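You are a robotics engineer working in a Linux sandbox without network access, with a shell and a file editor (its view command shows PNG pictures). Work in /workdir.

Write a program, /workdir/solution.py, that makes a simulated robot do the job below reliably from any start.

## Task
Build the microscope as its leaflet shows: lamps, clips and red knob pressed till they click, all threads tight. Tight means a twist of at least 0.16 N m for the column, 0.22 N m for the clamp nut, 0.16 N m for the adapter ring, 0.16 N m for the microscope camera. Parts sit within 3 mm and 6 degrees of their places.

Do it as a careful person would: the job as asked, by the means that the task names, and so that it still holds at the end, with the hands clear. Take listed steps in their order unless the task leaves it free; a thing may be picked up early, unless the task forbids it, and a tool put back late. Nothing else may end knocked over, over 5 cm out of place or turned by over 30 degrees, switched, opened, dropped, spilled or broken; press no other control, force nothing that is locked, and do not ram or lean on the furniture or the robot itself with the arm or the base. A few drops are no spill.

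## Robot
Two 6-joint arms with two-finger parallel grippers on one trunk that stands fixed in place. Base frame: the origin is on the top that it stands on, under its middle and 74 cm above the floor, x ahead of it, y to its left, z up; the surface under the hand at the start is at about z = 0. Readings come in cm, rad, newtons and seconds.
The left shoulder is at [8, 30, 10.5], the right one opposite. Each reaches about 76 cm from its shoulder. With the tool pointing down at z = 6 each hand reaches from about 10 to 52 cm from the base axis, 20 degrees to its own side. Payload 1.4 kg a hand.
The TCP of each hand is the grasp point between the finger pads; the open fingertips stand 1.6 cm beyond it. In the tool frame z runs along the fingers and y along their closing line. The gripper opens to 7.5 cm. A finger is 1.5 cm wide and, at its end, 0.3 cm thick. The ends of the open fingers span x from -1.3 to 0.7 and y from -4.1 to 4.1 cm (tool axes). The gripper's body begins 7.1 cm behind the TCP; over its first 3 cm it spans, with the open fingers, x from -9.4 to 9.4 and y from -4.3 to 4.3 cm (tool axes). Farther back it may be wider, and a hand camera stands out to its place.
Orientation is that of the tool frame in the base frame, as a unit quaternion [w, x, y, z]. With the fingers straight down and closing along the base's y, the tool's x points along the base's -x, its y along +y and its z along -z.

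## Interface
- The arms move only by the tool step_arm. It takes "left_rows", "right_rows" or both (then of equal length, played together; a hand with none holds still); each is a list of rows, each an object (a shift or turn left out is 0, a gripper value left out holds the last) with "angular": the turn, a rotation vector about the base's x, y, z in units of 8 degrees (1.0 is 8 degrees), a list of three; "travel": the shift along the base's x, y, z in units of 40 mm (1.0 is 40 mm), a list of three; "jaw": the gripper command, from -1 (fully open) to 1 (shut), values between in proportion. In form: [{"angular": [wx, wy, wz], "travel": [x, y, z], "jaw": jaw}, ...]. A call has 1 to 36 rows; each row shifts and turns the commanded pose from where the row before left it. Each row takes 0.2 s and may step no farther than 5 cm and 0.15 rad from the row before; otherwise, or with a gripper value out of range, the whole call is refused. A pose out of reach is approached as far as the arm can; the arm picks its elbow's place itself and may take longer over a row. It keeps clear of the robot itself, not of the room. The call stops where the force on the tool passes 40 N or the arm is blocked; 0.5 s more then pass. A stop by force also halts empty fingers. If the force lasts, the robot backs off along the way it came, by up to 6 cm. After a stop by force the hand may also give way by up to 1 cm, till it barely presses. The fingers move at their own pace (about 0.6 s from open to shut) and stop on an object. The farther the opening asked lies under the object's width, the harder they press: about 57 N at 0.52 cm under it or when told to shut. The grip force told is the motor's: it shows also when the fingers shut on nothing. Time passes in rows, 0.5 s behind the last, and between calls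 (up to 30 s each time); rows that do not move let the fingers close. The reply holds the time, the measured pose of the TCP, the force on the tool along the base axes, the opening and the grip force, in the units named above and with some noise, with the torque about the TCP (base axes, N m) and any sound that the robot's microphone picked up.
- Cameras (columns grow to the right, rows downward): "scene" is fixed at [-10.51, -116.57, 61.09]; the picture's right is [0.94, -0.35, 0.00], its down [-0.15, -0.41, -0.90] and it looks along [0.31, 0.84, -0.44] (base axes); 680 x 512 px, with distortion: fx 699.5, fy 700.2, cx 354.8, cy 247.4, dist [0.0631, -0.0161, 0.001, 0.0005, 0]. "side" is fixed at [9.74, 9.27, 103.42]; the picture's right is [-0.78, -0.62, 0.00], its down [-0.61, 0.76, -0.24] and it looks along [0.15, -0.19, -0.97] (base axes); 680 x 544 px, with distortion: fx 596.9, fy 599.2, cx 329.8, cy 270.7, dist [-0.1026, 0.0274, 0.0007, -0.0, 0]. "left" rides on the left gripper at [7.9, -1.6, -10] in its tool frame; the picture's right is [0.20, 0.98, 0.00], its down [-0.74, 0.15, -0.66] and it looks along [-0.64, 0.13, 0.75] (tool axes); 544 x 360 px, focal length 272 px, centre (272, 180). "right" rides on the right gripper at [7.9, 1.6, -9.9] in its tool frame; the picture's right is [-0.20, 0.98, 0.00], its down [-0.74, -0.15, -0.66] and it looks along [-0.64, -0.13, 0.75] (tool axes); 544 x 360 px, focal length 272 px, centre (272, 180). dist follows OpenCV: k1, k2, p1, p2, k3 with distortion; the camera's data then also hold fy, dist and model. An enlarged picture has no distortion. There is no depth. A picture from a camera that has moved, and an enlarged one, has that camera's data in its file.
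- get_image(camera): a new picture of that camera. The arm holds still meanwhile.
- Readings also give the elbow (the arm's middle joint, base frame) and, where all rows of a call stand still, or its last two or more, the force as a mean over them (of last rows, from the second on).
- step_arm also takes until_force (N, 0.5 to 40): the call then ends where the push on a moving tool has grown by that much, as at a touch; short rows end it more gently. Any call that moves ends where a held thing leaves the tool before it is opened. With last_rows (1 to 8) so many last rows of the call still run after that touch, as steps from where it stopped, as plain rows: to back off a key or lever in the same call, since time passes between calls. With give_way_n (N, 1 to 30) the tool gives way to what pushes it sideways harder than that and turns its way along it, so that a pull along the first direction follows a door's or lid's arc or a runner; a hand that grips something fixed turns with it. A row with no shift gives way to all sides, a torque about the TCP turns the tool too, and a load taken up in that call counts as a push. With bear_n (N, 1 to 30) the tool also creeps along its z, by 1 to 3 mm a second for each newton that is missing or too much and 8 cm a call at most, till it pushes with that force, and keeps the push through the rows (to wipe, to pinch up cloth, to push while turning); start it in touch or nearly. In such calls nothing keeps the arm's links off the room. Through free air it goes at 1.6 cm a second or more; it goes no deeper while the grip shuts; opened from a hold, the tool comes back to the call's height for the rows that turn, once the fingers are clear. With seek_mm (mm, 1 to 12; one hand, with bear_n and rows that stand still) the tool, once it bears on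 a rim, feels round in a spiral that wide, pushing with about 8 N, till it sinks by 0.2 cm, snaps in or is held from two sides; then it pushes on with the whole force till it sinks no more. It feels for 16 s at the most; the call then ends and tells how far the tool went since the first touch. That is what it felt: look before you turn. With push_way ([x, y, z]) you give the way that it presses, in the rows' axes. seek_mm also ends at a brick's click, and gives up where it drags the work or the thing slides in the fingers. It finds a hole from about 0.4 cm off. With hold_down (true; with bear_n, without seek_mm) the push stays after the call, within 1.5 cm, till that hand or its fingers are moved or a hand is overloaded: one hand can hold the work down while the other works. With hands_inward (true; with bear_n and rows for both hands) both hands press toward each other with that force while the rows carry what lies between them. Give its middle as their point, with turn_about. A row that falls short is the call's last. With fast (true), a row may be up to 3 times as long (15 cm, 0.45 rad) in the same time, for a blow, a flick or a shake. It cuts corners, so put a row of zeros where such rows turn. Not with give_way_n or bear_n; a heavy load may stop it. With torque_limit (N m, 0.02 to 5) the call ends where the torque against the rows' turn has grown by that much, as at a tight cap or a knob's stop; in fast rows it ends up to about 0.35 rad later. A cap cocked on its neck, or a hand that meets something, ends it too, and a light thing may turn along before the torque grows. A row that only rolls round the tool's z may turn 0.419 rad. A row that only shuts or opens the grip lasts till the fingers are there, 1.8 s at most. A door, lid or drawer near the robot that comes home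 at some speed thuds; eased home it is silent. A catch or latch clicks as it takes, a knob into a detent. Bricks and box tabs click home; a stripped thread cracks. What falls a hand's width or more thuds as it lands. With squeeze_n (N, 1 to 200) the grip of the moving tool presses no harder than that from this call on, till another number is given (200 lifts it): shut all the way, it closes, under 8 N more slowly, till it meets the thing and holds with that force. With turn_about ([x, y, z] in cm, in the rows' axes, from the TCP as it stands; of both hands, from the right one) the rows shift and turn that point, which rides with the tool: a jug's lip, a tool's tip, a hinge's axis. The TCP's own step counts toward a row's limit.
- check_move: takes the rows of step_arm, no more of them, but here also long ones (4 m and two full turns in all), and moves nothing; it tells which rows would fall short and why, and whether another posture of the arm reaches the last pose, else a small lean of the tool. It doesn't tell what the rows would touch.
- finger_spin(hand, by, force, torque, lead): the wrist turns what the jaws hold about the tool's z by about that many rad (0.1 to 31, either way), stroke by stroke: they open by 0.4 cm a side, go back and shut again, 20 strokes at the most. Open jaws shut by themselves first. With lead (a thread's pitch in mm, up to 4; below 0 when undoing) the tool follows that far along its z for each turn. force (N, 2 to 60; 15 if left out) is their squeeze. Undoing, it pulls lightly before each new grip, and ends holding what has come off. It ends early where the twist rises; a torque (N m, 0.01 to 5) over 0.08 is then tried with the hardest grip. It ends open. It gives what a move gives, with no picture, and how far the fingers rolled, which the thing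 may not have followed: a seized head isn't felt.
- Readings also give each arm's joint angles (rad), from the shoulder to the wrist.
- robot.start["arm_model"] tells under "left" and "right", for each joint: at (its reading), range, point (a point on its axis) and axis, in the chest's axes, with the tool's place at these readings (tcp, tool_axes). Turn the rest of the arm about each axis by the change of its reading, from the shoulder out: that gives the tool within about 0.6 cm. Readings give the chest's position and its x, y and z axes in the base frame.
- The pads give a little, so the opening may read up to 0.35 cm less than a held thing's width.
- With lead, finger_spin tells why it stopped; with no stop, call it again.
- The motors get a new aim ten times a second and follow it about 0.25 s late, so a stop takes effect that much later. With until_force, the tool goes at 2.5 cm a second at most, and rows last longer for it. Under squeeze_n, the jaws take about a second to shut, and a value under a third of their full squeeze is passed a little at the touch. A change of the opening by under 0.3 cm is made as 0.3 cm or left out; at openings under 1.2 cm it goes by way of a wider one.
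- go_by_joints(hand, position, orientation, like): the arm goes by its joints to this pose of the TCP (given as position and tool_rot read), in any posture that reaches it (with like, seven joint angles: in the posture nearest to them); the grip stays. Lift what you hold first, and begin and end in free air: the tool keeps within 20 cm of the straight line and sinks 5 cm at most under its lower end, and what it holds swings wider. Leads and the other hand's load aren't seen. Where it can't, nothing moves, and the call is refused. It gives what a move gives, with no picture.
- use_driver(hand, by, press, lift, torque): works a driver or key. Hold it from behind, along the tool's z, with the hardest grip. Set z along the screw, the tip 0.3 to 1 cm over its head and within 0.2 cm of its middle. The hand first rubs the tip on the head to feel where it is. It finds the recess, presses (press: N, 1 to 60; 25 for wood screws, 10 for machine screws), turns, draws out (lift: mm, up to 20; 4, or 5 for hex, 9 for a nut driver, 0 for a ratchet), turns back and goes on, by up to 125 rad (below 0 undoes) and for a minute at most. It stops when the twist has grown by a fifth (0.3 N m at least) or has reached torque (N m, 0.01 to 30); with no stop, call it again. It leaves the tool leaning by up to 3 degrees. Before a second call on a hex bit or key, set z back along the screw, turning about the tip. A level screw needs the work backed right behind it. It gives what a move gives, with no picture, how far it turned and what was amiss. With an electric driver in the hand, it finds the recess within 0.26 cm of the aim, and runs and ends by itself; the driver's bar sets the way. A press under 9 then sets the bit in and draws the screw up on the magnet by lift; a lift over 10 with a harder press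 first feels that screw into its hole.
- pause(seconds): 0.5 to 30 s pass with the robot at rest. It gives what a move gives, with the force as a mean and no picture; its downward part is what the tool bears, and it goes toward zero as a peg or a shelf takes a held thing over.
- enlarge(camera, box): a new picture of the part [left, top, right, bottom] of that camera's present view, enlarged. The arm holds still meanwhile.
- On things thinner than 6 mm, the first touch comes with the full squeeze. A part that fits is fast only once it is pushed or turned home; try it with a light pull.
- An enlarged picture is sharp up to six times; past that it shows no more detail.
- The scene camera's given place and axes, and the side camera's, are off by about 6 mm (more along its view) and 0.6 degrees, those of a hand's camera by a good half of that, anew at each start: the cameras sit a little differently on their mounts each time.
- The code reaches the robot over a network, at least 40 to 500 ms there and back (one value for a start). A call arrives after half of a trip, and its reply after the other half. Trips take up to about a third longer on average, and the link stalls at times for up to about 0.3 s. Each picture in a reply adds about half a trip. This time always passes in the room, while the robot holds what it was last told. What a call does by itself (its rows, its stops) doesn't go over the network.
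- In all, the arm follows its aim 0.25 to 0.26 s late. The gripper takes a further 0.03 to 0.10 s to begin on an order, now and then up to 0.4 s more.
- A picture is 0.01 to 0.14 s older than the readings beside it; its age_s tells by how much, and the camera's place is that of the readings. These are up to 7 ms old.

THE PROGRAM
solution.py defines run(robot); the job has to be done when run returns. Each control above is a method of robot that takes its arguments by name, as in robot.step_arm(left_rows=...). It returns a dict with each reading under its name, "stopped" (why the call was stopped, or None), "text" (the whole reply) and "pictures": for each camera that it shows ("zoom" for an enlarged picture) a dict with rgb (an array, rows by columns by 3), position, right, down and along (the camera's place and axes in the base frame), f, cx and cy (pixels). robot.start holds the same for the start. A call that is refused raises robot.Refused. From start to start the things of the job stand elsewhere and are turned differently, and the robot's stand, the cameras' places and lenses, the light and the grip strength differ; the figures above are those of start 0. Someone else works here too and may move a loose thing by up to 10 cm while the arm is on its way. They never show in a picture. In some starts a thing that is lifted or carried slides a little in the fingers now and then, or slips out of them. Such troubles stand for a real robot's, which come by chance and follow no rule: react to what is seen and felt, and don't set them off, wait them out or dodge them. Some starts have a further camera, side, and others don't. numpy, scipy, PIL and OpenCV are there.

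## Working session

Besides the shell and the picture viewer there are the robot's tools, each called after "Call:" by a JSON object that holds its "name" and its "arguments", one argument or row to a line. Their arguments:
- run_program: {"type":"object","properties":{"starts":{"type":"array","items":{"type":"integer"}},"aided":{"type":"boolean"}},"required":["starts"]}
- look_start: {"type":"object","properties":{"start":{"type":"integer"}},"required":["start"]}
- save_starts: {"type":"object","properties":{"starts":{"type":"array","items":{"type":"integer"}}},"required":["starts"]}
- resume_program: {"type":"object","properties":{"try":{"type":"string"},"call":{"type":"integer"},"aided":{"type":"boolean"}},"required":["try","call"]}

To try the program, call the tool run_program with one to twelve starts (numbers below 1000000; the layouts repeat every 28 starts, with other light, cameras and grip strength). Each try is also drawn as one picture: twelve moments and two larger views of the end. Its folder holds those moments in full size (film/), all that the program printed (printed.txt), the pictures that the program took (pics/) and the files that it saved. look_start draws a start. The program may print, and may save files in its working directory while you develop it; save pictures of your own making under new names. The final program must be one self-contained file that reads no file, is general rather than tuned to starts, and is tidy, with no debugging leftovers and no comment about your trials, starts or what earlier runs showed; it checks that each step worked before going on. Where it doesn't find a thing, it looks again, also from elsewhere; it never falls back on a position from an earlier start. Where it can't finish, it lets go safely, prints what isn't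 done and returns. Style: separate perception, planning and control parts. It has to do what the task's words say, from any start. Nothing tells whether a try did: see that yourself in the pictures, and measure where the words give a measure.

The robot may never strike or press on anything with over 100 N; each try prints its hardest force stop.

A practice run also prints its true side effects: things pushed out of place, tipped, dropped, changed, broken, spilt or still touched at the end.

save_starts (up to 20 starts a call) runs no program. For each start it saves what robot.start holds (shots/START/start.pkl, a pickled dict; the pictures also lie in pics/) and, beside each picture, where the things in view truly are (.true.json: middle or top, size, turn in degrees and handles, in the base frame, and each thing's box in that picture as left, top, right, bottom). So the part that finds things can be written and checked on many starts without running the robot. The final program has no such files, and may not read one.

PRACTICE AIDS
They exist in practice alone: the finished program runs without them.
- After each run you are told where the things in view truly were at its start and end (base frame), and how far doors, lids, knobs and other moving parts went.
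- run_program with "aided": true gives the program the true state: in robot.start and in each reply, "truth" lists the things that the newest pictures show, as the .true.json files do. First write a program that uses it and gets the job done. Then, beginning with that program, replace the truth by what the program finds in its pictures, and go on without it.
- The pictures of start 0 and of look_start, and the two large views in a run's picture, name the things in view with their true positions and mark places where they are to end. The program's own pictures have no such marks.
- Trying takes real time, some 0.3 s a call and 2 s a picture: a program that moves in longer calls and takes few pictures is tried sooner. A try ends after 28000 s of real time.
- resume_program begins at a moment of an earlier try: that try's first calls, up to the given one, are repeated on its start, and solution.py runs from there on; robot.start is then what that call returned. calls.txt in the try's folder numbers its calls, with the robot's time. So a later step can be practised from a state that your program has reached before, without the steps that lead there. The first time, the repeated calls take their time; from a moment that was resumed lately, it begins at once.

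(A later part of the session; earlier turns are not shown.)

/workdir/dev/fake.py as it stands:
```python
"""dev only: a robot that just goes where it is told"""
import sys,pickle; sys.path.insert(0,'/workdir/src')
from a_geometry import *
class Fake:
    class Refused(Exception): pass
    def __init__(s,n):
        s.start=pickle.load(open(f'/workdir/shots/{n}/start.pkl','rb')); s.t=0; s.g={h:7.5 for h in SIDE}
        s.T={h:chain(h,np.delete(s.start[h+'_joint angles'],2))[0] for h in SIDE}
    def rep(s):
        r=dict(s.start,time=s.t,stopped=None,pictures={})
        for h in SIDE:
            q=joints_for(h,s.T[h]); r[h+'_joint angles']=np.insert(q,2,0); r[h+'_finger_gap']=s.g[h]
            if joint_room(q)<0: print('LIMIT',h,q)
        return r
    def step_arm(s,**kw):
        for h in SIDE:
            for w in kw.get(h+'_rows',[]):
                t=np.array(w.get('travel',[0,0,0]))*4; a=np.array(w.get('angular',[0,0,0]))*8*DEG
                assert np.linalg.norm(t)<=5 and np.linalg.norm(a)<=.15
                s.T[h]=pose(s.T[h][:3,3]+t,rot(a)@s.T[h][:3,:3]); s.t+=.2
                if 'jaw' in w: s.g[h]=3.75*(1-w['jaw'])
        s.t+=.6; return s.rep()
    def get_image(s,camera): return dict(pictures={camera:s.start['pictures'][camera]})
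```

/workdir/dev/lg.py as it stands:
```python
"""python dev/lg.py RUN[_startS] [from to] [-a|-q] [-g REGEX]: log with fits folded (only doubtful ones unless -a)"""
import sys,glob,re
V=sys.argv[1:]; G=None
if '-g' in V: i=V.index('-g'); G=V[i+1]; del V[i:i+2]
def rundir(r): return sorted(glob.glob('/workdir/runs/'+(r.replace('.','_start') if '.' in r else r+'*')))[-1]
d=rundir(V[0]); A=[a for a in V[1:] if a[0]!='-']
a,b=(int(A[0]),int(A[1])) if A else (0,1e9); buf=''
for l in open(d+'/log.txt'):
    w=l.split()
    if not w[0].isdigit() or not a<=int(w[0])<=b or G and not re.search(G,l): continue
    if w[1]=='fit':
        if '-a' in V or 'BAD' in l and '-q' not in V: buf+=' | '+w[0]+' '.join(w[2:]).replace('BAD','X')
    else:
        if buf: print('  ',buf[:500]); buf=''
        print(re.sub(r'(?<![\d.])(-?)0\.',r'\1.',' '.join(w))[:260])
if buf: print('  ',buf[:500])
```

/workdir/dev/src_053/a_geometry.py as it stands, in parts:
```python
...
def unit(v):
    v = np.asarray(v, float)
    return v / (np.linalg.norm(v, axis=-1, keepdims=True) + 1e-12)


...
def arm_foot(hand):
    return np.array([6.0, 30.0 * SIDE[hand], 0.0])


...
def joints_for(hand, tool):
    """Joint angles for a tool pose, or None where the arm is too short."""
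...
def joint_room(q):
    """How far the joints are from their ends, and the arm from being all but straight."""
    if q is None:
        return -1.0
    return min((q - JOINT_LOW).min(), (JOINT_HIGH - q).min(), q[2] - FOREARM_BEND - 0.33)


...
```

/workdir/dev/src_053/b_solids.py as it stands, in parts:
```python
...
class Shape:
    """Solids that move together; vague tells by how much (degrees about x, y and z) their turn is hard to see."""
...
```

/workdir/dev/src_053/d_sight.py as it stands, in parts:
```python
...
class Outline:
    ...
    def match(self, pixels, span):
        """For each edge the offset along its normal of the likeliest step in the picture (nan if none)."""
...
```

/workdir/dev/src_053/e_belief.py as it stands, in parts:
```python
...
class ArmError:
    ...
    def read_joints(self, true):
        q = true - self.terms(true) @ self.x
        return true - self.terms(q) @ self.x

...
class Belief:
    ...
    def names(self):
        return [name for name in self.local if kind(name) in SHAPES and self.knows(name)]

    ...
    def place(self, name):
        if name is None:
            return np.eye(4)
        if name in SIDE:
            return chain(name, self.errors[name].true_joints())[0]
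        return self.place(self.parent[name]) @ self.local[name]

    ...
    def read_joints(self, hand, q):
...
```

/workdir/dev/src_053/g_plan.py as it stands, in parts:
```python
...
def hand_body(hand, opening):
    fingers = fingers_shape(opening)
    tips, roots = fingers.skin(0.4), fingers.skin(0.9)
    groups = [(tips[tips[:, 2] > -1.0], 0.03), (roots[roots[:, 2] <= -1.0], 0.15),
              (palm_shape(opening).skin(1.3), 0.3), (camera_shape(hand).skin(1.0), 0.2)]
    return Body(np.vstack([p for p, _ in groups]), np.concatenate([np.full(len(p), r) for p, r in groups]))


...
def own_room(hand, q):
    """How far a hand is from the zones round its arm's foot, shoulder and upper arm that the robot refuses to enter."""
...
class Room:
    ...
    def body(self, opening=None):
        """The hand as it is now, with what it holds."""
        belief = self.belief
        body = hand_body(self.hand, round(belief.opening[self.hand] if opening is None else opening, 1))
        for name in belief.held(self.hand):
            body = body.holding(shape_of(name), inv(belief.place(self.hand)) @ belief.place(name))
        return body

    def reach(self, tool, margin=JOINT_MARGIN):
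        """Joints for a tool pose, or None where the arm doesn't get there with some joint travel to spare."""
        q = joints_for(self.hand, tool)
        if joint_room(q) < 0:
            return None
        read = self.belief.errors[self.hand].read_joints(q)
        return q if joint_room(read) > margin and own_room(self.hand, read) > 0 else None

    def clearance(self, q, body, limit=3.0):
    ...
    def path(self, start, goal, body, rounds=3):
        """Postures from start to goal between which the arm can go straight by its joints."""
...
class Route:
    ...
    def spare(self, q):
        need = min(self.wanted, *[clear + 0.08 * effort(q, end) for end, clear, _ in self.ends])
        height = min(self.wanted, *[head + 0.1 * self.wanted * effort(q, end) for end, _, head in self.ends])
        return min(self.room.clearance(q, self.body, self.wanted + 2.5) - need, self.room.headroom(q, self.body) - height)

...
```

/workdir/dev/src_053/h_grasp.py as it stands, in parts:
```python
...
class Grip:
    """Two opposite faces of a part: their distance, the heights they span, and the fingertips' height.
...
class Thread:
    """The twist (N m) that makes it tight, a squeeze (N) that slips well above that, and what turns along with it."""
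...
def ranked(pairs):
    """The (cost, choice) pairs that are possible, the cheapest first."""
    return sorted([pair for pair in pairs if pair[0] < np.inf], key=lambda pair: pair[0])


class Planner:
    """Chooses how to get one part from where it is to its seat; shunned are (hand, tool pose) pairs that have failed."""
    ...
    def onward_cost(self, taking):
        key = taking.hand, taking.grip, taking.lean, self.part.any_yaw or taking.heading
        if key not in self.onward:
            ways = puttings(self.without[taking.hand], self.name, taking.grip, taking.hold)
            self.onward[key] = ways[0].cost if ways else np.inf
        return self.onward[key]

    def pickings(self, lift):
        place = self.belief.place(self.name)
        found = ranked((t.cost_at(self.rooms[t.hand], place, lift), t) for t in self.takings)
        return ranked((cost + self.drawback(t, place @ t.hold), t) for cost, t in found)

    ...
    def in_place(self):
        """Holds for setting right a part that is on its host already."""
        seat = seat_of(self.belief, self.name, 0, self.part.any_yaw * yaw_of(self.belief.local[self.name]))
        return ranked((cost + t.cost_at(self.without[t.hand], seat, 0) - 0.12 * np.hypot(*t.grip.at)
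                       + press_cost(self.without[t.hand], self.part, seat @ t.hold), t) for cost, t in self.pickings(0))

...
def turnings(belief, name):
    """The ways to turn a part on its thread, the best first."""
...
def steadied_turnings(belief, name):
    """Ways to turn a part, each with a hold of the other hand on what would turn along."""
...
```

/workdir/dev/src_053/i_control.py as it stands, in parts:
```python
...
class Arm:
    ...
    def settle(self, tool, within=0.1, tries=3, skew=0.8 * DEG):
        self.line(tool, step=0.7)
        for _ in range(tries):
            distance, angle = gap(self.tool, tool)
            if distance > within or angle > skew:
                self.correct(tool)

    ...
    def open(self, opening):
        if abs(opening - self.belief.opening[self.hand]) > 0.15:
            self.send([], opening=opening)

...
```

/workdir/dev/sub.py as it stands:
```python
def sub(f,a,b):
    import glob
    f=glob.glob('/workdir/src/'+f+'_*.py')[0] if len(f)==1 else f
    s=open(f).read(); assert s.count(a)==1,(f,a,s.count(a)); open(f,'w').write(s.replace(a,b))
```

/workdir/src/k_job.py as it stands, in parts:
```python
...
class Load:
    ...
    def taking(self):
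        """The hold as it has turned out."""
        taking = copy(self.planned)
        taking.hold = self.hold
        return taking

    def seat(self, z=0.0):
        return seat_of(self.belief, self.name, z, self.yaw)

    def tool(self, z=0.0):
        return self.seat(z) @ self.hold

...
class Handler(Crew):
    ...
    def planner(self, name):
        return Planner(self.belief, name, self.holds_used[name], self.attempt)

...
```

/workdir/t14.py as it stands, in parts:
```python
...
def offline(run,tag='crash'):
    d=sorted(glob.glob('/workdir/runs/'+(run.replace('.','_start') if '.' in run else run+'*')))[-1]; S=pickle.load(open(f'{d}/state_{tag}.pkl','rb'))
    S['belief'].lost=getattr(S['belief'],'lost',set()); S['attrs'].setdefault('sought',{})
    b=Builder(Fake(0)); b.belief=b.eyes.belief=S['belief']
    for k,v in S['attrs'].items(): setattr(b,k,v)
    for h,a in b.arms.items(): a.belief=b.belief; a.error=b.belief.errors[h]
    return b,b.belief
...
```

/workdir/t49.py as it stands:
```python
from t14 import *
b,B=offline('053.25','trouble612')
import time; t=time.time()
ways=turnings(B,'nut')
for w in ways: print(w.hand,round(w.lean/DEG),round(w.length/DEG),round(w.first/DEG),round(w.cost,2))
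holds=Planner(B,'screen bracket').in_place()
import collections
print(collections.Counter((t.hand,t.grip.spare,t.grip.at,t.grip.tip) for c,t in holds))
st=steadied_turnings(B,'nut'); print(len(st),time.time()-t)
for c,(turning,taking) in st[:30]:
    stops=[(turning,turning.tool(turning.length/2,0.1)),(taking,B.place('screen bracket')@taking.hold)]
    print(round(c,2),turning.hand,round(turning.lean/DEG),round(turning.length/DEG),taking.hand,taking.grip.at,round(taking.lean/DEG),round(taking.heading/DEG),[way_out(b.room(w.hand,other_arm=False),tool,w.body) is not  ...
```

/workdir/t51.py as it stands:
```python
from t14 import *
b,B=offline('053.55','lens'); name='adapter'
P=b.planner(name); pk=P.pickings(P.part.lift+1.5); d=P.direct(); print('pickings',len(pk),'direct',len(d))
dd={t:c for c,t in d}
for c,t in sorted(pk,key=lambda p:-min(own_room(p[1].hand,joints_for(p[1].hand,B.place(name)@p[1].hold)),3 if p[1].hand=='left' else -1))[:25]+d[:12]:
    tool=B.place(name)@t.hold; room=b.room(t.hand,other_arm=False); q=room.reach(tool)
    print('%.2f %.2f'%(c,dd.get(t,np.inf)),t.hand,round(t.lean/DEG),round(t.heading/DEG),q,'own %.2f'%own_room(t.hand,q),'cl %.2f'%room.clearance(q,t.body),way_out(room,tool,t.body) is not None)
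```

```bash
cd /workdir && cat > /tmp/e3.py <<'EOF'
import sys; sys.path.insert(0,'/workdir/dev')
from sub import sub
sub('h','''    best, most = None, 0.0
    for far in (length, 0.6 * length, 1.6 * length):
        for way in (back, EZ, unit(back + EZ), unit(back * (1, 1, 0)), unit(back * (1, 1, 0.3)), unit(EZ + 0.25 * ahead)):
''','''    plain = (back, EZ, unit(back + EZ), unit(back * (1, 1, 0)), unit(back * (1, 1, 0.3)), unit(EZ + 0.25 * ahead))
    slanting = [tool[:3, :3] @ unit((np.cos(a), np.sin(a), -z)) for z in (2, 1, 0.5, 0) for a in np.arange(8) * np.pi / 4]
    best, most = None, 0.0
    for far, ways, enough in ((length, plain, 1.2), (0.6 * length, plain, 1.2), (1.6 * length, plain, 0.5),
                              (length, slanting, 1.2), (0.6 * length, slanting, 0.5)):
        for way in ways:
''')
sub('h','''        if most > 1.2:
            break
    return best''','''        if most > enough:
            break
    return best''')
sub('h','''def steadied_turnings(belief, name):''','''def steadied_turnings(belief, name, planner):''')
sub('h','''    holds, ways = Planner(belief, held).in_place(), turnings(belief, name)''','''    holds, ways = planner(held).in_place(), turnings(belief, name)''')
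sub('l','''        ways = [way for _, way in steadied_turnings(belief, name)] if drags else [(t, None) for t in turnings(belief, name)]
''','''        ways = ([way for _, way in steadied_turnings(belief, name, self.crew.planner)] if drags else
                [(turning, None) for turning in turnings(belief, name)])
''')
sub('g','''@lru_cache(1)
def keep_out():
    """Points that fence off the robot's mast, the leaflets at the back and the bench to the left."""''','''@lru_cache(2)
def keep_out(hand):
    """Points that fence off the robot's mast, the other arm's foot, the leaflets at the back and the bench to the left."""''')
sub('g','''    others = Shape(box((13, 60), (37, 62), (0, 3.5), BLACK), box((50.5, 60), (14, 37), (0, 5), BLACK), *MAST.solids)''',
'''    others = Shape(box((13, 60), (37, 62), (0, 3.5), BLACK), box((50.5, 60), (14, 37), (0, 5), BLACK), *MAST.solids,
                   rod(7.0, (0, 17), BLACK, arm_foot(OTHER[hand])[:2]))''')
sub('g','keep_out(), *[','keep_out(hand), *[')
sub('h','''                + 0.1 * np.abs(low[4:] - (np.pi / 2, 0)).sum() + 0.07 * max(0, -SIDE[self.hand] * tool[1, 3] - 12))''',
'''                + 0.1 * np.abs(low[4:] - (np.pi / 2, 0)).sum() + 0.07 * max(0, -SIDE[self.hand] * tool[1, 3] - 12)
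                + 0.6 * max(0, 2 - own_room(self.hand, low)))''')
EOF
python /tmp/e3.py; grep -n "keep_out\|steadied_turnings" src/*.py dev/*.py | cut -c1-120; sed -i "s/steadied_turnings(B,'nut')/steadied_turnings(B,'nut',b.planner)/" t49.py; python t49.py | tail -18; python t51.py | head -12
```

```text
src/g_plan.py:21:def keep_out(hand):
src/g_plan.py:84:        points = [keep_out(hand), *[apply(place, shape.skin(0.3 if shape.reach < 11 else 0.4)) for shap
src/h_grasp.py:421:def steadied_turnings(belief, name, planner):
src/l_screw.py:31:        ways = ([way for _, way in steadied_turnings(belief, name, self.crew.planner)] if drags else
Counter({('right', False, (0, 0), 0.25): 25, ('left', False, (0, 0), 0.25): 15, ('right', True, (11, 0.88), -1.1): 5, ('right', True, (13.5, 0.88), -1.1): 4, ('left', True, (13.5, 0.88), -1.1): 2})
16 5.240585088729858
-0.81 left 63 78 right (13.5, 0.88) -28 0 [True, True]
-0.69 left 77 78 right (13.5, 0.88) -28 0 [True, True]
-0.66 left 63 78 right (11, 0.88) -28 0 [True, True]
-0.65 left 63 78 right (11, 0.88) -35 0 [True, True]
-0.64 left 70 72 right (13.5, 0.88) -28 0 [True, True]
-0.64 left 77 78 right (13.5, 0.88) -7 180 [True, False]
-0.63 left 84 78 right (13.5, 0.88) -28 0 [True, True]
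-0.59 left 70 72 right (13.5, 0.88) -7 180 [True, False]
-0.58 left 84 78 right (13.5, 0.88) -7 180 [True, False]
-0.54 left 77 78 right (11, 0.88) -28 0 [True, True]
-0.53 left 77 78 right (11, 0.88) -35 0 [True, True]
-0.5 left 70 72 right (11, 0.88) -28 0 [True, True]
-0.48 left 70 72 right (11, 0.88) -35 0 [True, True]
-0.48 left 84 78 right (11, 0.88) -28 0 [True, True]
-0.46 left 84 78 right (11, 0.88) -35 0 [True, True]
-0.24 left 63 48 right (13.5, 0.88) -7 180 [True, False]
pickings 5 direct 1
1.61 inf left -7 48 [-0.43 -0.32  2.56  1.01  1.52  0.41] own 0.75 cl 0.33 True
1.84 inf left -28 312 [ 0.34  0.02  2.47  1.09  1.8  -0.45] own 0.68 cl 0.35 True
1.91 2.83 left -35 312 [ 0.37  0.15  2.43  1.12  1.83 -0.39] own 0.64 cl 0.36 True
1.75 inf left 0 48 [-0.37 -0.46  2.62  0.99  1.57  0.47] own 0.42 cl 0.33 True
2.69 inf left -14 36 [-0.38 -0.16  2.49  1.05  1.51  0.24] own -0.02 cl 0.12 True
2.83 2.83 left -35 312 [ 0.37  0.15  2.43  1.12  1.83 -0.39] own 0.64 cl 0.36 True
```

```bash
cd /workdir && cat > t53.py <<'EOF'
from t14 import *
b,B=offline('053.55','lens'); name='adapter'; place=B.place(name); print([(n,B.place(n)[:2,3].round()) for n in B.names() if B.parent[n] is None])
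room=b.room('left',other_arm=False); body=hand_body('left',4.9)
for tip in (0.25,0.9):
  g=Grip(3.6,(0,1.78),tip); print('tip',tip); print('     '+''.join('%5d'%l for l in range(-70,50,7)))
  for h in range(0,360,12):
    s=''
    for l in range(-70,50,7):
        tool=place@g.tool(h*DEG,l*DEG); q=joints_for('left',tool)
        if joint_room(q)<0: s+='    .'; continue
        r=B.errors['left'].read_joints(q)
        s+='    j' if joint_room(r)<0.05 else '%5.1f'%min(9,own_room('left',r)) if room.clearance(q,body,0.6)>0.1 else '    c' if own_room('left',r)>0 else '    o'
    if s.strip(' .'): print('%4d '%h+s)
EOF
python t53.py
```

```text
[('base', array([32., -7.])), ('tray', array([ 32., -37.])), ('camera', array([13., 12.])), ('adapter', array([16., 32.]))]
tip 0.25
       -70  -63  -56  -49  -42  -35  -28  -21  -14   -7    0    7   14   21   28   35   42   49
   0     j    c    c    c    c    o    o    o    o    o    o    o    o    o    o    o    o    o
  12     j    c    c    c    c    c    o    o    o    o    o    o    o    o    o    o    .    .
  24     j    c    c    c    c    c    c    o    o    o    o    o    o    o    o    o    o    o
  36     c    c    c    c    c    c    c    c  0.3    o    o    o    o    o    o    o    o    o
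  48     c    c    c    c    c    c    c    c    c  1.2  0.5    o    o    o    o    o    o    o
  60     c    c    c    c    c    c    c    c    c    c    o    o    o    o    o    o    o    .
  72     c    c    c    c    c    c    c    c    o    o    o    o    o    o    o    o    j    .
  84     o    o    o    o    o    c    o    o    o    o    o    o    o    o    o    o    .    .
  96     o    o    o    o    o    o    o    o    o    o    o    o    o    o    o    .    .    .
 108     o    o    o    o    o    o    o    o    o    o    o    o    o    o    .    .    .    .
 120     o    o    o    o    o    o    o    o    o    o    o    o    o    .    .    .    .    .
 132     o    o    o    o    o    o    o    o    o    o    o    o    .    .    .    .    .    .
 144     o    o    o    o    o    o    o    o    o    o    o    .    .    .    .    .    .    .
 156     o    o    o    o    o    o    o    o    o    o    .    .    .    .    .    .    .    .
 168     o    o    o    o    o    o    o    o    o    .    .    .    .    .    .    .    .    .
 180     .    .    .    .    .    o    o    o    .    .    .    .    .    .    .    .    .    .
 192     o    o    j    j    j    j    .    .    .    .    .    .    .    .    .    .    .    .
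 204     o    o    o    j    j    o    o    o    .    .    .    .    .    .    .    .    .    .
 216     o    o    o    o    o    o    o    o    o    .    .    .    .    .    .    .    .    .
 228     o    o    o    o    o    o    o    o    o    o    .    .    .    .    .    .    .    .
 240     o    o    o    o    o    o    o    o    o    o    o    .    .    .    .    .    .    .
 252     o    o    o    o    o    o    o    o    o    o    o    o    .    .    .    .    .    .
 264     o    o    o    o    o    o    o    o    o    o    o    o    o    .    .    .    .    .
 276     o    o    o    o    o    o    o    o    o    o    o    o    o    o    .    .    .    .
 288     o    o    c    c    o    o    o    o    o    o    o    o    o    o    o    .    .    .
 300     c    c    c    c    c  0.3 -0.3    o    o    o    o    o    o    o    o    o    .    .
 312     c    c    c    c    c  0.3  0.7  0.3    o    o    o    o    o    o    o    o    o    .
 324     c    c    c    c    o    o    o    o    o    o    o    o    o    o    o    o    o    .
 336     c    c    c    c    o    o    o    o    o    o    o    o    o    o    o    o    o    o
 348     c    c    c    c    c    o    o    o    o    o    o    o    o    o    o    o    o    o
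tip 0.9
       -70  -63  -56  -49  -42  -35  -28  -21  -14   -7    0    7   14   21   28   35   42   49
   0     j    c    c    c    c    o    o    o    o    o    o    o    o    o    o    o    o    o
  12     j    c    c    c    c    c    o    o    o    o    o    o    o    o    o    o    .    .
  24     j    c    c    c    c    c    c    c    o    o    o    o    o    o    o    o    o    o
  36     c    c    c    c    c    c    c  1.4  0.8 -0.1    o    o    o    o    o    o    o    o
  48     c    c    c    c    c    c    c  2.3    c  1.2  0.5    o    o    o    o    o    o    o
  60     c    c    c    c    c    c    c  1.4    c  0.0    o    o    o    o    o    o    o    .
  72     c    c    c    c    c    c    c  0.2    o    o    o    o    o    o    o    o    j    .
  84     o    o    o    c    c    o    o    o    o    o    o    o    o    o    o    o    .    .
  96     o    o    o    o    o    o    o    o    o    o    o    o    o    o    o    .    .    .
 108     o    o    o    o    o    o    o    o    o    o    o    o    o    o    .    .    .    .
 120     o    o    o    o    o    o    o    o    o    o    o    o    o    .    .    .    .    .
 132     o    o    o    o    o    o    o    o    o    o    o    o    .    .    .    .    .    .
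 144     o    o    o    o    o    o    o    o    o    o    o    .    .    .    .    .    .    .
 156     o    o    o    o    o    o    o    o    o    o    .    .    .    .    .    .    .    .
 168     o    o    o    o    o    o    o    o    o    .    .    .    .    .    .    .    .    .
 180     .    .    .    .    .    o    j    o    .    .    .    .    .    .    .    .    .    .
 192     o    o    j    j    j    .    .    .    .    .    .    .    .    .    .    .    .    .
 204     o    o    o    j    o    o    j    o    .    .    .    .    .    .    .    .    .    .
 216     o    o    o    o    o    o    o    o    o    .    .    .    .    .    .    .    .    .
 228     o    o    o    o    o    o    o    o    o    o    .    .    .    .    .    .    .    .
 240     o    o    o    o    o    o    o    o    o    o    o    .    .    .    .    .    .    .
 252     o    o    o    o    o    o    o    o    o    o    o    o    .    .    .    .    .    .
 264     o    o    o    o    o    o    o    o    o    o    o    o    o    .    .    .    .    .
 276     o    o    o    o    o    o    o    o    o    o    o    o    o    o    .    .    .    .
 288     o    o    c    o    o    o    o    o    o    o    o    o    o    o    o    .    .    .
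 300     o    o    c    c    c  0.1 -0.3    o    o    o    o    o    o    o    o    o    .    .
 312     c    c    c    c    c  0.4  0.7  0.5 -0.1    o    o    o    o    o    o    o    o    .
 324     c    c    c    c    o    o    o    o -0.5    o    o    o    o    o    o    o    o    .
 336     c    c    c    c    o    o    o    o    o    o    o    o    o    o    o    o    o    o
 348     c    c    c    c    c    o    o    o    o    o    o    o    o    o    o    o    o    o
```

```bash
cd /workdir && cat > /tmp/e4.py <<'EOF'
import sys; sys.path.insert(0,'/workdir/dev')
from sub import sub
sub('g','''    def reach(self, tool, margin=JOINT_MARGIN):
        """Joints for a tool pose, or None where the arm doesn't get there with some joint travel to spare."""''',
'''    def reach(self, tool, margin=JOINT_MARGIN, spare=0.0):
        """Joints for a tool pose, or None where the arm doesn't get there with some joint travel and room to spare."""''')
sub('g','own_room(self.hand, read) > 0 else','own_room(self.hand, read) > spare else')
sub('h','''                + 0.6 * max(0, 2 - own_room(self.hand, low)))''','''                + 0.8 * max(0, 2 - own_room(self.hand, room.belief.errors[self.hand].read_joints(low))))''')
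sub('h','''        """Holds that serve from where the part lies all the way to its seat."""
        return ranked((cost + self.onward_cost(t), t) for cost, t in self.pickings(self.part.lift + 1.5))
''','''        """Holds that serve from where the part lies all the way to its seat, and keep well off the robot's body."""
        return ranked((cost + self.onward_cost(t), t) for cost, t in self.pickings(self.part.lift + 1.5)
                      if self.rooms[t.hand].reach(self.belief.place(self.name) @ t.hold, spare=0.8) is not None)
''')
sub('h','''[Grip(3.6, (0, 1.78), 0.25)], rest=0.25, thread=Thread(0.16, 20)),''','''[Grip(3.6, (0, 1.78), 0.25), Grip(3.6, (0, 1.78), 0.8, cost=0.6)],
                    rest=0.25, thread=Thread(0.16, 20)),''')
sub('k','''        arm.settle(belief.place(name) @ taking.hold, 0.12)
''','''        arm.approach(belief.place(name) @ taking.hold)
''')
sub('i','''    def bear(self, q, start, end):''','''    def approach(self, tool):
        """Settle at a pose, or just short of it where the robot goes no farther."""
        try:
            self.settle(tool, 0.12)
        except Trouble:
            if gap(self.tool, tool)[0] > 0.6:
                raise

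    def bear(self, q, start, end):''')
EOF
python /tmp/e4.py; python t51.py | head -12; python dev/lg.py 053.54 85 290 -q | cut -c1-130 | grep -v remeasured
```

```text
pickings 12 direct 0
2.18 inf left -21 48 [-0.51 -0.05  2.43  1.11  1.45  0.31] own 1.72 cl 0.11 True
1.97 inf left -7 48 [-0.43 -0.32  2.54  1.04  1.52  0.4 ] own 1.00 cl 0.44 True
1.51 inf left -7 48 [-0.43 -0.32  2.56  1.01  1.52  0.41] own 0.75 cl 0.33 True
2.47 inf left -28 312 [ 0.34  0.01  2.45  1.12  1.8  -0.44] own 0.69 cl 0.65 True
2.07 inf left -28 312 [ 0.34  0.02  2.47  1.09  1.8  -0.45] own 0.68 cl 0.35 True
2.82 inf left -35 312 [ 0.37  0.14  2.41  1.15  1.83 -0.39] own 0.67 cl 0.66 True
2.44 inf left -35 312 [ 0.37  0.15  2.43  1.12  1.83 -0.39] own 0.64 cl 0.36 True
1.99 inf left 0 48 [-0.37 -0.46  2.62  0.99  1.57  0.47] own 0.42 cl 0.33 True
2.44 inf left 0 48 [-0.37 -0.47  2.59  1.01  1.57  0.46] own 0.41 cl 0.46 True
2.69 inf left -14 36 [-0.38 -0.16  2.47  1.07  1.51  0.24] own 0.41 cl 0.25 True
2.60 inf left -21 312 [ 0.3  -0.12  2.49  1.09  1.75 -0.5 ] own 0.12 cl 0.65 True
86 at grasp [ .02 .05 .03 -.13 -.35 -.1 ]
87 width 5.88 5.98
89 in hand True [ .09 .16 .26 -.5 .48 -.29] force [-.8 .7 -2.6]
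99 aligned [-.05 .03 .93 -.07 -.12 .07]
100 lowered .50 [-.22 .22 .86 .44 .33 .07] [1.2 1.2 .9]
101 nudged [-.22 .15 .82 .41 .55 -.15] [ . -.04 4.92]
102 wiggled [-.31 .18 .86 .51 .86 -.1 ] [-.2 -.8 4.8]
111 aligned [-.07 -.02 .88 -.01 .01 -.02]
112 lowered .50 [-.19 .11 .85 .33 .32 -.01] [-.3 .7 1.8]
113 nudged [-.23 .04 .72 .37 .66 -. ] [-.42 .65 6.02]
114 wiggled [-.39 .09 .71 .44 1.1 .07] [1.4 .8 4.6]
123 aligned [-.04 .03 1.04 -.11 .12 -.29]
124 lowered .50 [-.1 .13 .87 .21 .26 .11] [1.6 2.1 1.2]
125 nudged [-.14 .12 .82 .62 .39 -.15] [.66 .92 5.76]
126 wiggled [-.4 .23 .75 .44 .84 -.05] [ .3 -.4 5.5]
132 TROUBLE the plate doesn't go in
132 SAVED trouble132 wall 379 cpu 57
147 aligned [ .09 -.07 .85 -.08 -.25 -.06]
148 lowered .50 [ .03 .05 .86 .05 -.05 .12] [-1.8 -3.3 1.5]
149 nudged [ .03 -.01 .8 -.09 .01 .15] [-1.73 . 5.98]
150 wiggled [ .06 -.05 .74 -.57 -.19 .57] [-.1 -.1 5.8]
160 aligned [-.03 .05 .96 .22 .29 -.54]
161 lowered .50 [-.11 .04 .82 .39 .45 -.43] [1.9 1.2 2.3]
162 nudged [-.11 . .74 .45 .71 -.53] [ .26 -.32 3.97]
163 wiggled [-.33 .02 .77 .25 1.21 -.16] [ 1.5 -.6 3.6]
175 aligned [-.07 -.01 1.01 .19 .13 .25]
176 lowered .50 [-.1 .12 .77 .23 .15 .18] [-.1 .5 .1]
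177 nudged [-.15 .08 .73 .12 .27 .1 ] [-.41 -.83 4.13]
178 wiggled [-.46 .21 .71 -.01 .85 .21] [.7 .8 4. ]
184 TROUBLE the plate doesn't go in
184 SAVED trouble184 wall 459 cpu 68
196 aligned [-.06 -.04 1.05 .03 -.37 -.32]
197 lowered .50 [-.09 .13 .85 .28 -.23 -.26] [.8 .9 3.2]
198 nudged [-.19 .12 .81 .47 .1 -.42] [-1.61 -1.29 4.33]
199 wiggled [-.27 .22 .83 .57 .27 .08] [-.1 -.1 3.3]
207 aligned [-.01 .02 .89 -.17 -.01 -.23]
208 lowered .50 [-.07 .13 .79 .19 .18 -.23] [.6 .5 1.3]
209 nudged [-.08 .11 .72 .08 .23 -.31] [-1.31 -1.79 4.12]
210 wiggled [-.28 .25 .71 .47 .79 .02] [ .6 -.3 4.5]
219 aligned [ .02 .04 1.04 -.24 -.12 -.36]
220 lowered .50 [-.03 .12 .91 .07 .05 -.36] [1.4 1.6 2.3]
221 nudged [-.05 .14 .83 .34 .24 -.45] [-.01 .28 4.98]
222 wiggled [-.32 .39 .81 .33 .93 -.16] [.7 .6 4.1]
228 TROUBLE the plate doesn't go in
228 SAVED trouble228 wall 526 cpu 76
240 aligned [ . -.07 1.03 -.2 .31 -. ]
241 lowered .50 [ .1 -.06 .83 -.25 -.15 -.06] [1.8 .6 1.2]
242 nudged [ .06 -.04 .79 -.21 -.02 -.04] [.24 .67 5.77]
243 wiggled [-.09 .02 .71 .01 .42 -.22] [-1.2 -.6 5. ]
251 aligned [ .01 .07 .91 -.18 .02 -.16]
252 lowered .50 [-.13 .23 .84 .15 .27 -.06] [.4 .8 1.2]
253 nudged [-.16 .12 .77 .1 .55 -.4 ] [-1.31 -1.51 3.97]
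254 wiggled [-.29 .13 .68 .04 .91 .01] [-1.1 -.3 4.5]
255 lowered .50 [-.21 .21 .74 .38 .68 -.17] [-.2 -1. 2.4]
258 let go [-.21 .21 .74 .38 .68 -.17]
260 END plate [-.23 .16 .13 1.88 1.96 -.03]
260 SAVED plate wall 573 cpu 83
262 TAKE clip 1 right 21.00 66.00 .42 (0, 0)
267 at grasp [-. .03 . -.02 -.09 -.02]
268 width .95 1.14
270 in hand True [-.04 -.09 .28 .34 .15 -3.57] force [ . .3 -.9]
281 aligned [-. .01 1.17 -.35 -.14 .13]
282 lowered .00 [-.07 -.08 .2 -.3 -.08 .26] [.6 .4 4.7]
284 squaring [-.04 -.04 .16 -.33 -.13 .4 ]
285 push 10 [ .47 -.11 9.21] [ .01 -.18 -.12 -.87 -.4 .23] False None
286 push 15 [-.74 -1.43 12.73] [-.05 -.24 -.26 -.9 -.41 .24] True None
290 let go [ .01 -.06 .01 -.27 -.52 .17]
```

```bash
cd /workdir && cat > dev/ends.py <<'EOF'
"""python dev/ends.py GLOB...: spread of END and let-go misses per part"""
import sys,glob,re,collections,numpy as np
np.set_printoptions(suppress=True,precision=2,linewidth=200)
E=collections.defaultdict(list)
for g in sys.argv[1:]:
  for d in sorted(glob.glob('/workdir/runs/'+g+'*')):
    for l in open(d+'/log.txt'):
        m=re.match(r'(\d+) END (.*?) \[(.*)\]',l)
        if m: E[m[2].rstrip(' 12')].append((np.array(m[3].split(),float),d[-11:].replace('_start','.').strip('/')+':'+m[1]))
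for k,v in E.items():
    A=np.array([a for a,_ in v]); r=np.hypot(A[:,0],A[:,1]); t=np.hypot(A[:,3],A[:,4])
    print('%-15s n%3d lat med %.2f top'%(k,len(A),np.median(r)),np.sort(r)[-3:],v[r.argmax()][1],'z',np.sort(A[:,2])[[0,len(A)//2,-2,-1]],'tilt',np.sort(t)[[len(A)//2,-2,-1]],'yaw',np.sort(abs(A[:,5]))[-3:])
EOF
python dev/ends.py 046 053; python dev/lg.py 053.54 960 1075 -q | cut -c1-130 | grep -v "remeasured\| turn "; python dev/lg.py 053.54 -q -g REDO
```

```text
knob            n 23 lat med 0.05 top [0.09 0.12 0.16] 053.23:119 z [-0.09  0.02  0.21  0.36] tilt [0.45 1.6  1.63] yaw [0.01 0.01 0.01]
plate           n 22 lat med 0.06 top [0.1  0.11 0.28] 053.54:260 z [-0.08 -0.01  0.11  0.13] tilt [0.26 2.72 2.99] yaw [0.   0.02 0.03]
clip            n 45 lat med 0.03 top [0.06 0.07 0.08] 053.23:198 z [-0.09 -0.05  0.11  0.11] tilt [0.73 5.26 5.35] yaw [2.03 2.19 5.23]
lamp            n 40 lat med 0.03 top [0.07 0.08 0.08] 046.20:265 z [-0.03  0.    0.14  0.15] tilt [0.19 2.44 2.44] yaw [1.02 1.12 1.64]
column          n 21 lat med 0.04 top [0.08 0.12 0.2 ] 053.54:504 z [-0.07  0.53  0.62  0.63] tilt [0.18 0.36 0.44] yaw [0. 0. 0.]
collar          n 19 lat med 0.03 top [0.04 0.05 0.05] 046.20:490 z [-0.04  0.01  0.07  0.11] tilt [0.77 1.07 1.16] yaw [0. 0. 0.]
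lamp bracket    n 19 lat med 0.03 top [0.06 0.06 0.1 ] 053.54:594 z [-0.12 -0.02  0.09  0.09] tilt [0.99 1.32 2.18] yaw [1.35 1.93 2.54]
spacer          n 19 lat med 0.04 top [0.07 0.09 0.1 ] 046.17:452 z [0.03 0.15 0.16 0.19] tilt [0.9  1.25 1.27] yaw [0.01 0.01 0.01]
ring light      n 19 lat med 0.10 top [0.17 0.25 0.4 ] 053.30:558 z [-0.04  0.    0.04  0.06] tilt [0.23 0.62 1.13] yaw [0. 0. 0.]
focus arm       n 19 lat med 0.07 top [0.1  0.11 0.13] 053.25:518 z [-0.08  0.07  0.14  0.18] tilt [0.44 0.76 0.8 ] yaw [0.44 0.5  0.5 ]
screen bracket  n 19 lat med 0.11 top [0.14 0.15 0.17] 046.17:547 z [-0.07  0.07  0.16  0.16] tilt [1.73 3.08 3.52] yaw [0.56 1.05 1.11]
washer          n 19 lat med 0.04 top [0.09 0.1  0.12] 053.23:666 z [-0.2  -0.08  0.11  0.21] tilt [1.38 2.31 2.35] yaw [0.01 0.02 0.02]
nut             n 19 lat med 0.04 top [0.07 0.07 0.07] 046.12:661 z [0.7  0.76 0.81 0.81] tilt [0.29 0.56 0.78] yaw [0. 0. 0.]
lens            n 18 lat med 0.10 top [0.18 0.23 0.25] 046.13:847 z [0.03 0.1  0.13 0.16] tilt [0.72 1.58 1.61] yaw [0.01 0.01 0.01]
adapter         n 17 lat med 0.05 top [0.08 0.11 0.21] 053.54:1009 z [0.23 0.27 0.33 0.34] tilt [0.43 1.5  2.48] yaw [0.   0.01 0.01]
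camera          n 17 lat med 0.05 top [0.07 0.07 0.08] 053.42:969 z [0.24 0.29 0.31 0.32] tilt [0.41 0.65 1.24] yaw [0.   0.   0.01]
monitor         n 17 lat med 0.05 top [0.11 0.11 0.12] 053.28:1285 z [-0.2  -0.12 -0.04 -0.04] tilt [0.83 1.92 2.14] yaw [0.55 0.95 1.1 ]
969 aligned [-.02 .07 6.26 .01 .1 -.06]
970 lowered 5.07 [ .12 .08 5.29 -. -.35 -.04] [ .5 -1.6 -.1]
971 lowered 3.53 [ .47 .03 4.57 -.16 -1.64 -.06] [ 1.7 -1.3 . ]
972 nudged [ .21 -.13 4.17 -.29 -1.06 -.55] [-1.45 .49 2.09]
973 wiggled [-.31 -.07 2.57 .01 1.78 -.68] [ 1.3 -1.4 -2.6]
974 lowered 1.76 [-.08 -. 1.77 -.06 .09 -.41] [-.6 1.3 -2.7]
975 lowered .00 [-.05 .02 .52 -.13 -.68 -.3 ] [-.3 1.1 -1.1]
976 nudged [-.17 .1 .04 -.08 -. -.01] [-1.07 1. .13]
979 let go [-.17 .1 .04 -.08 -. -.01]
981 END lens [-.12 -.14 .1 -.4 .4 -. ]
981 SAVED lens wall 2461 cpu 212
983 TAKE adapter left -35.00 .00 .25 (0, 0)
991 at grasp [-. .07 -.07 -.05 -.07 .16]
992 width 3.48 3.60
994 in hand True [-.01 .02 -.06 -.44 -.81 .02] force [ .7 -1.2 -1.4]
1003 aligned [-. .04 1.22 -.03 . .09]
1004 lowered .15 [-.05 -.1 .25 .36 -.07 -.11] [ 1.6 -.4 2.1]
1007 let go [-.05 -.1 .25 .36 -.07 -.11]
1009 END adapter [ .21 .03 .34 -1.15 2.2 . ]
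1009 TURN adapter right 49.00 126.00 .25
1017 TROUBLE the adapter is not where it should be
1017 SAVED trouble1017 wall 2528 cpu 222
1034 TURN adapter right 49.00 126.00 .25
1068 SAVED adapter wall 2761 cpu 235
1070 TAKE camera right 35.00 180.00 2.80 (0, 0)
1075 at grasp [-.04 -.04 -.07 -.07 -.08 -.24]
485 REDO column
504 REDO column
```

```bash
cd /workdir && ls && wc -l src/*.py
```

```text
dev
e1.py
e2.py
e3.py
e4.py
e5.py
e6.py
e7.py
mont.py
o1.txt
o2.txt
pics
runs
selfcol.pkl
shots
solution.py
src
start0
t1.py
t10.py
t11.py
t12.py
t13.py
t14.py
t15.py
t16.py
t17.py
t18.py
t19.py
t2.py
t20.py
t21.py
t22.py
t23.py
t24.py
t25.py
t26.py
t27.py
t28.py
t29.py
t3.py
t30.py
t31.py
t32.py
t33.py
t34.py
t35.py
t36.py
t37.py
t38.py
t39.py
t4.py
t40.py
t41.py
t42.py
t43.py
t44.py
t45.py
t46.py
t47.py
t48.py
t49.py
t5.py
t50.py
t51.py
t52.py
t53.py
t6.py
t7.py
t8.py
t9.py
t_kin.py
v
   192 src/a_geometry.py
   236 src/b_solids.py
   197 src/c_kit.py
   188 src/d_sight.py
   191 src/e_belief.py
   259 src/f_find.py
   247 src/g_plan.py
   444 src/h_grasp.py
   182 src/i_control.py
   255 src/j_crew.py
   388 src/k_job.py
   193 src/l_screw.py
   229 src/m_build.py
  3201 total
```

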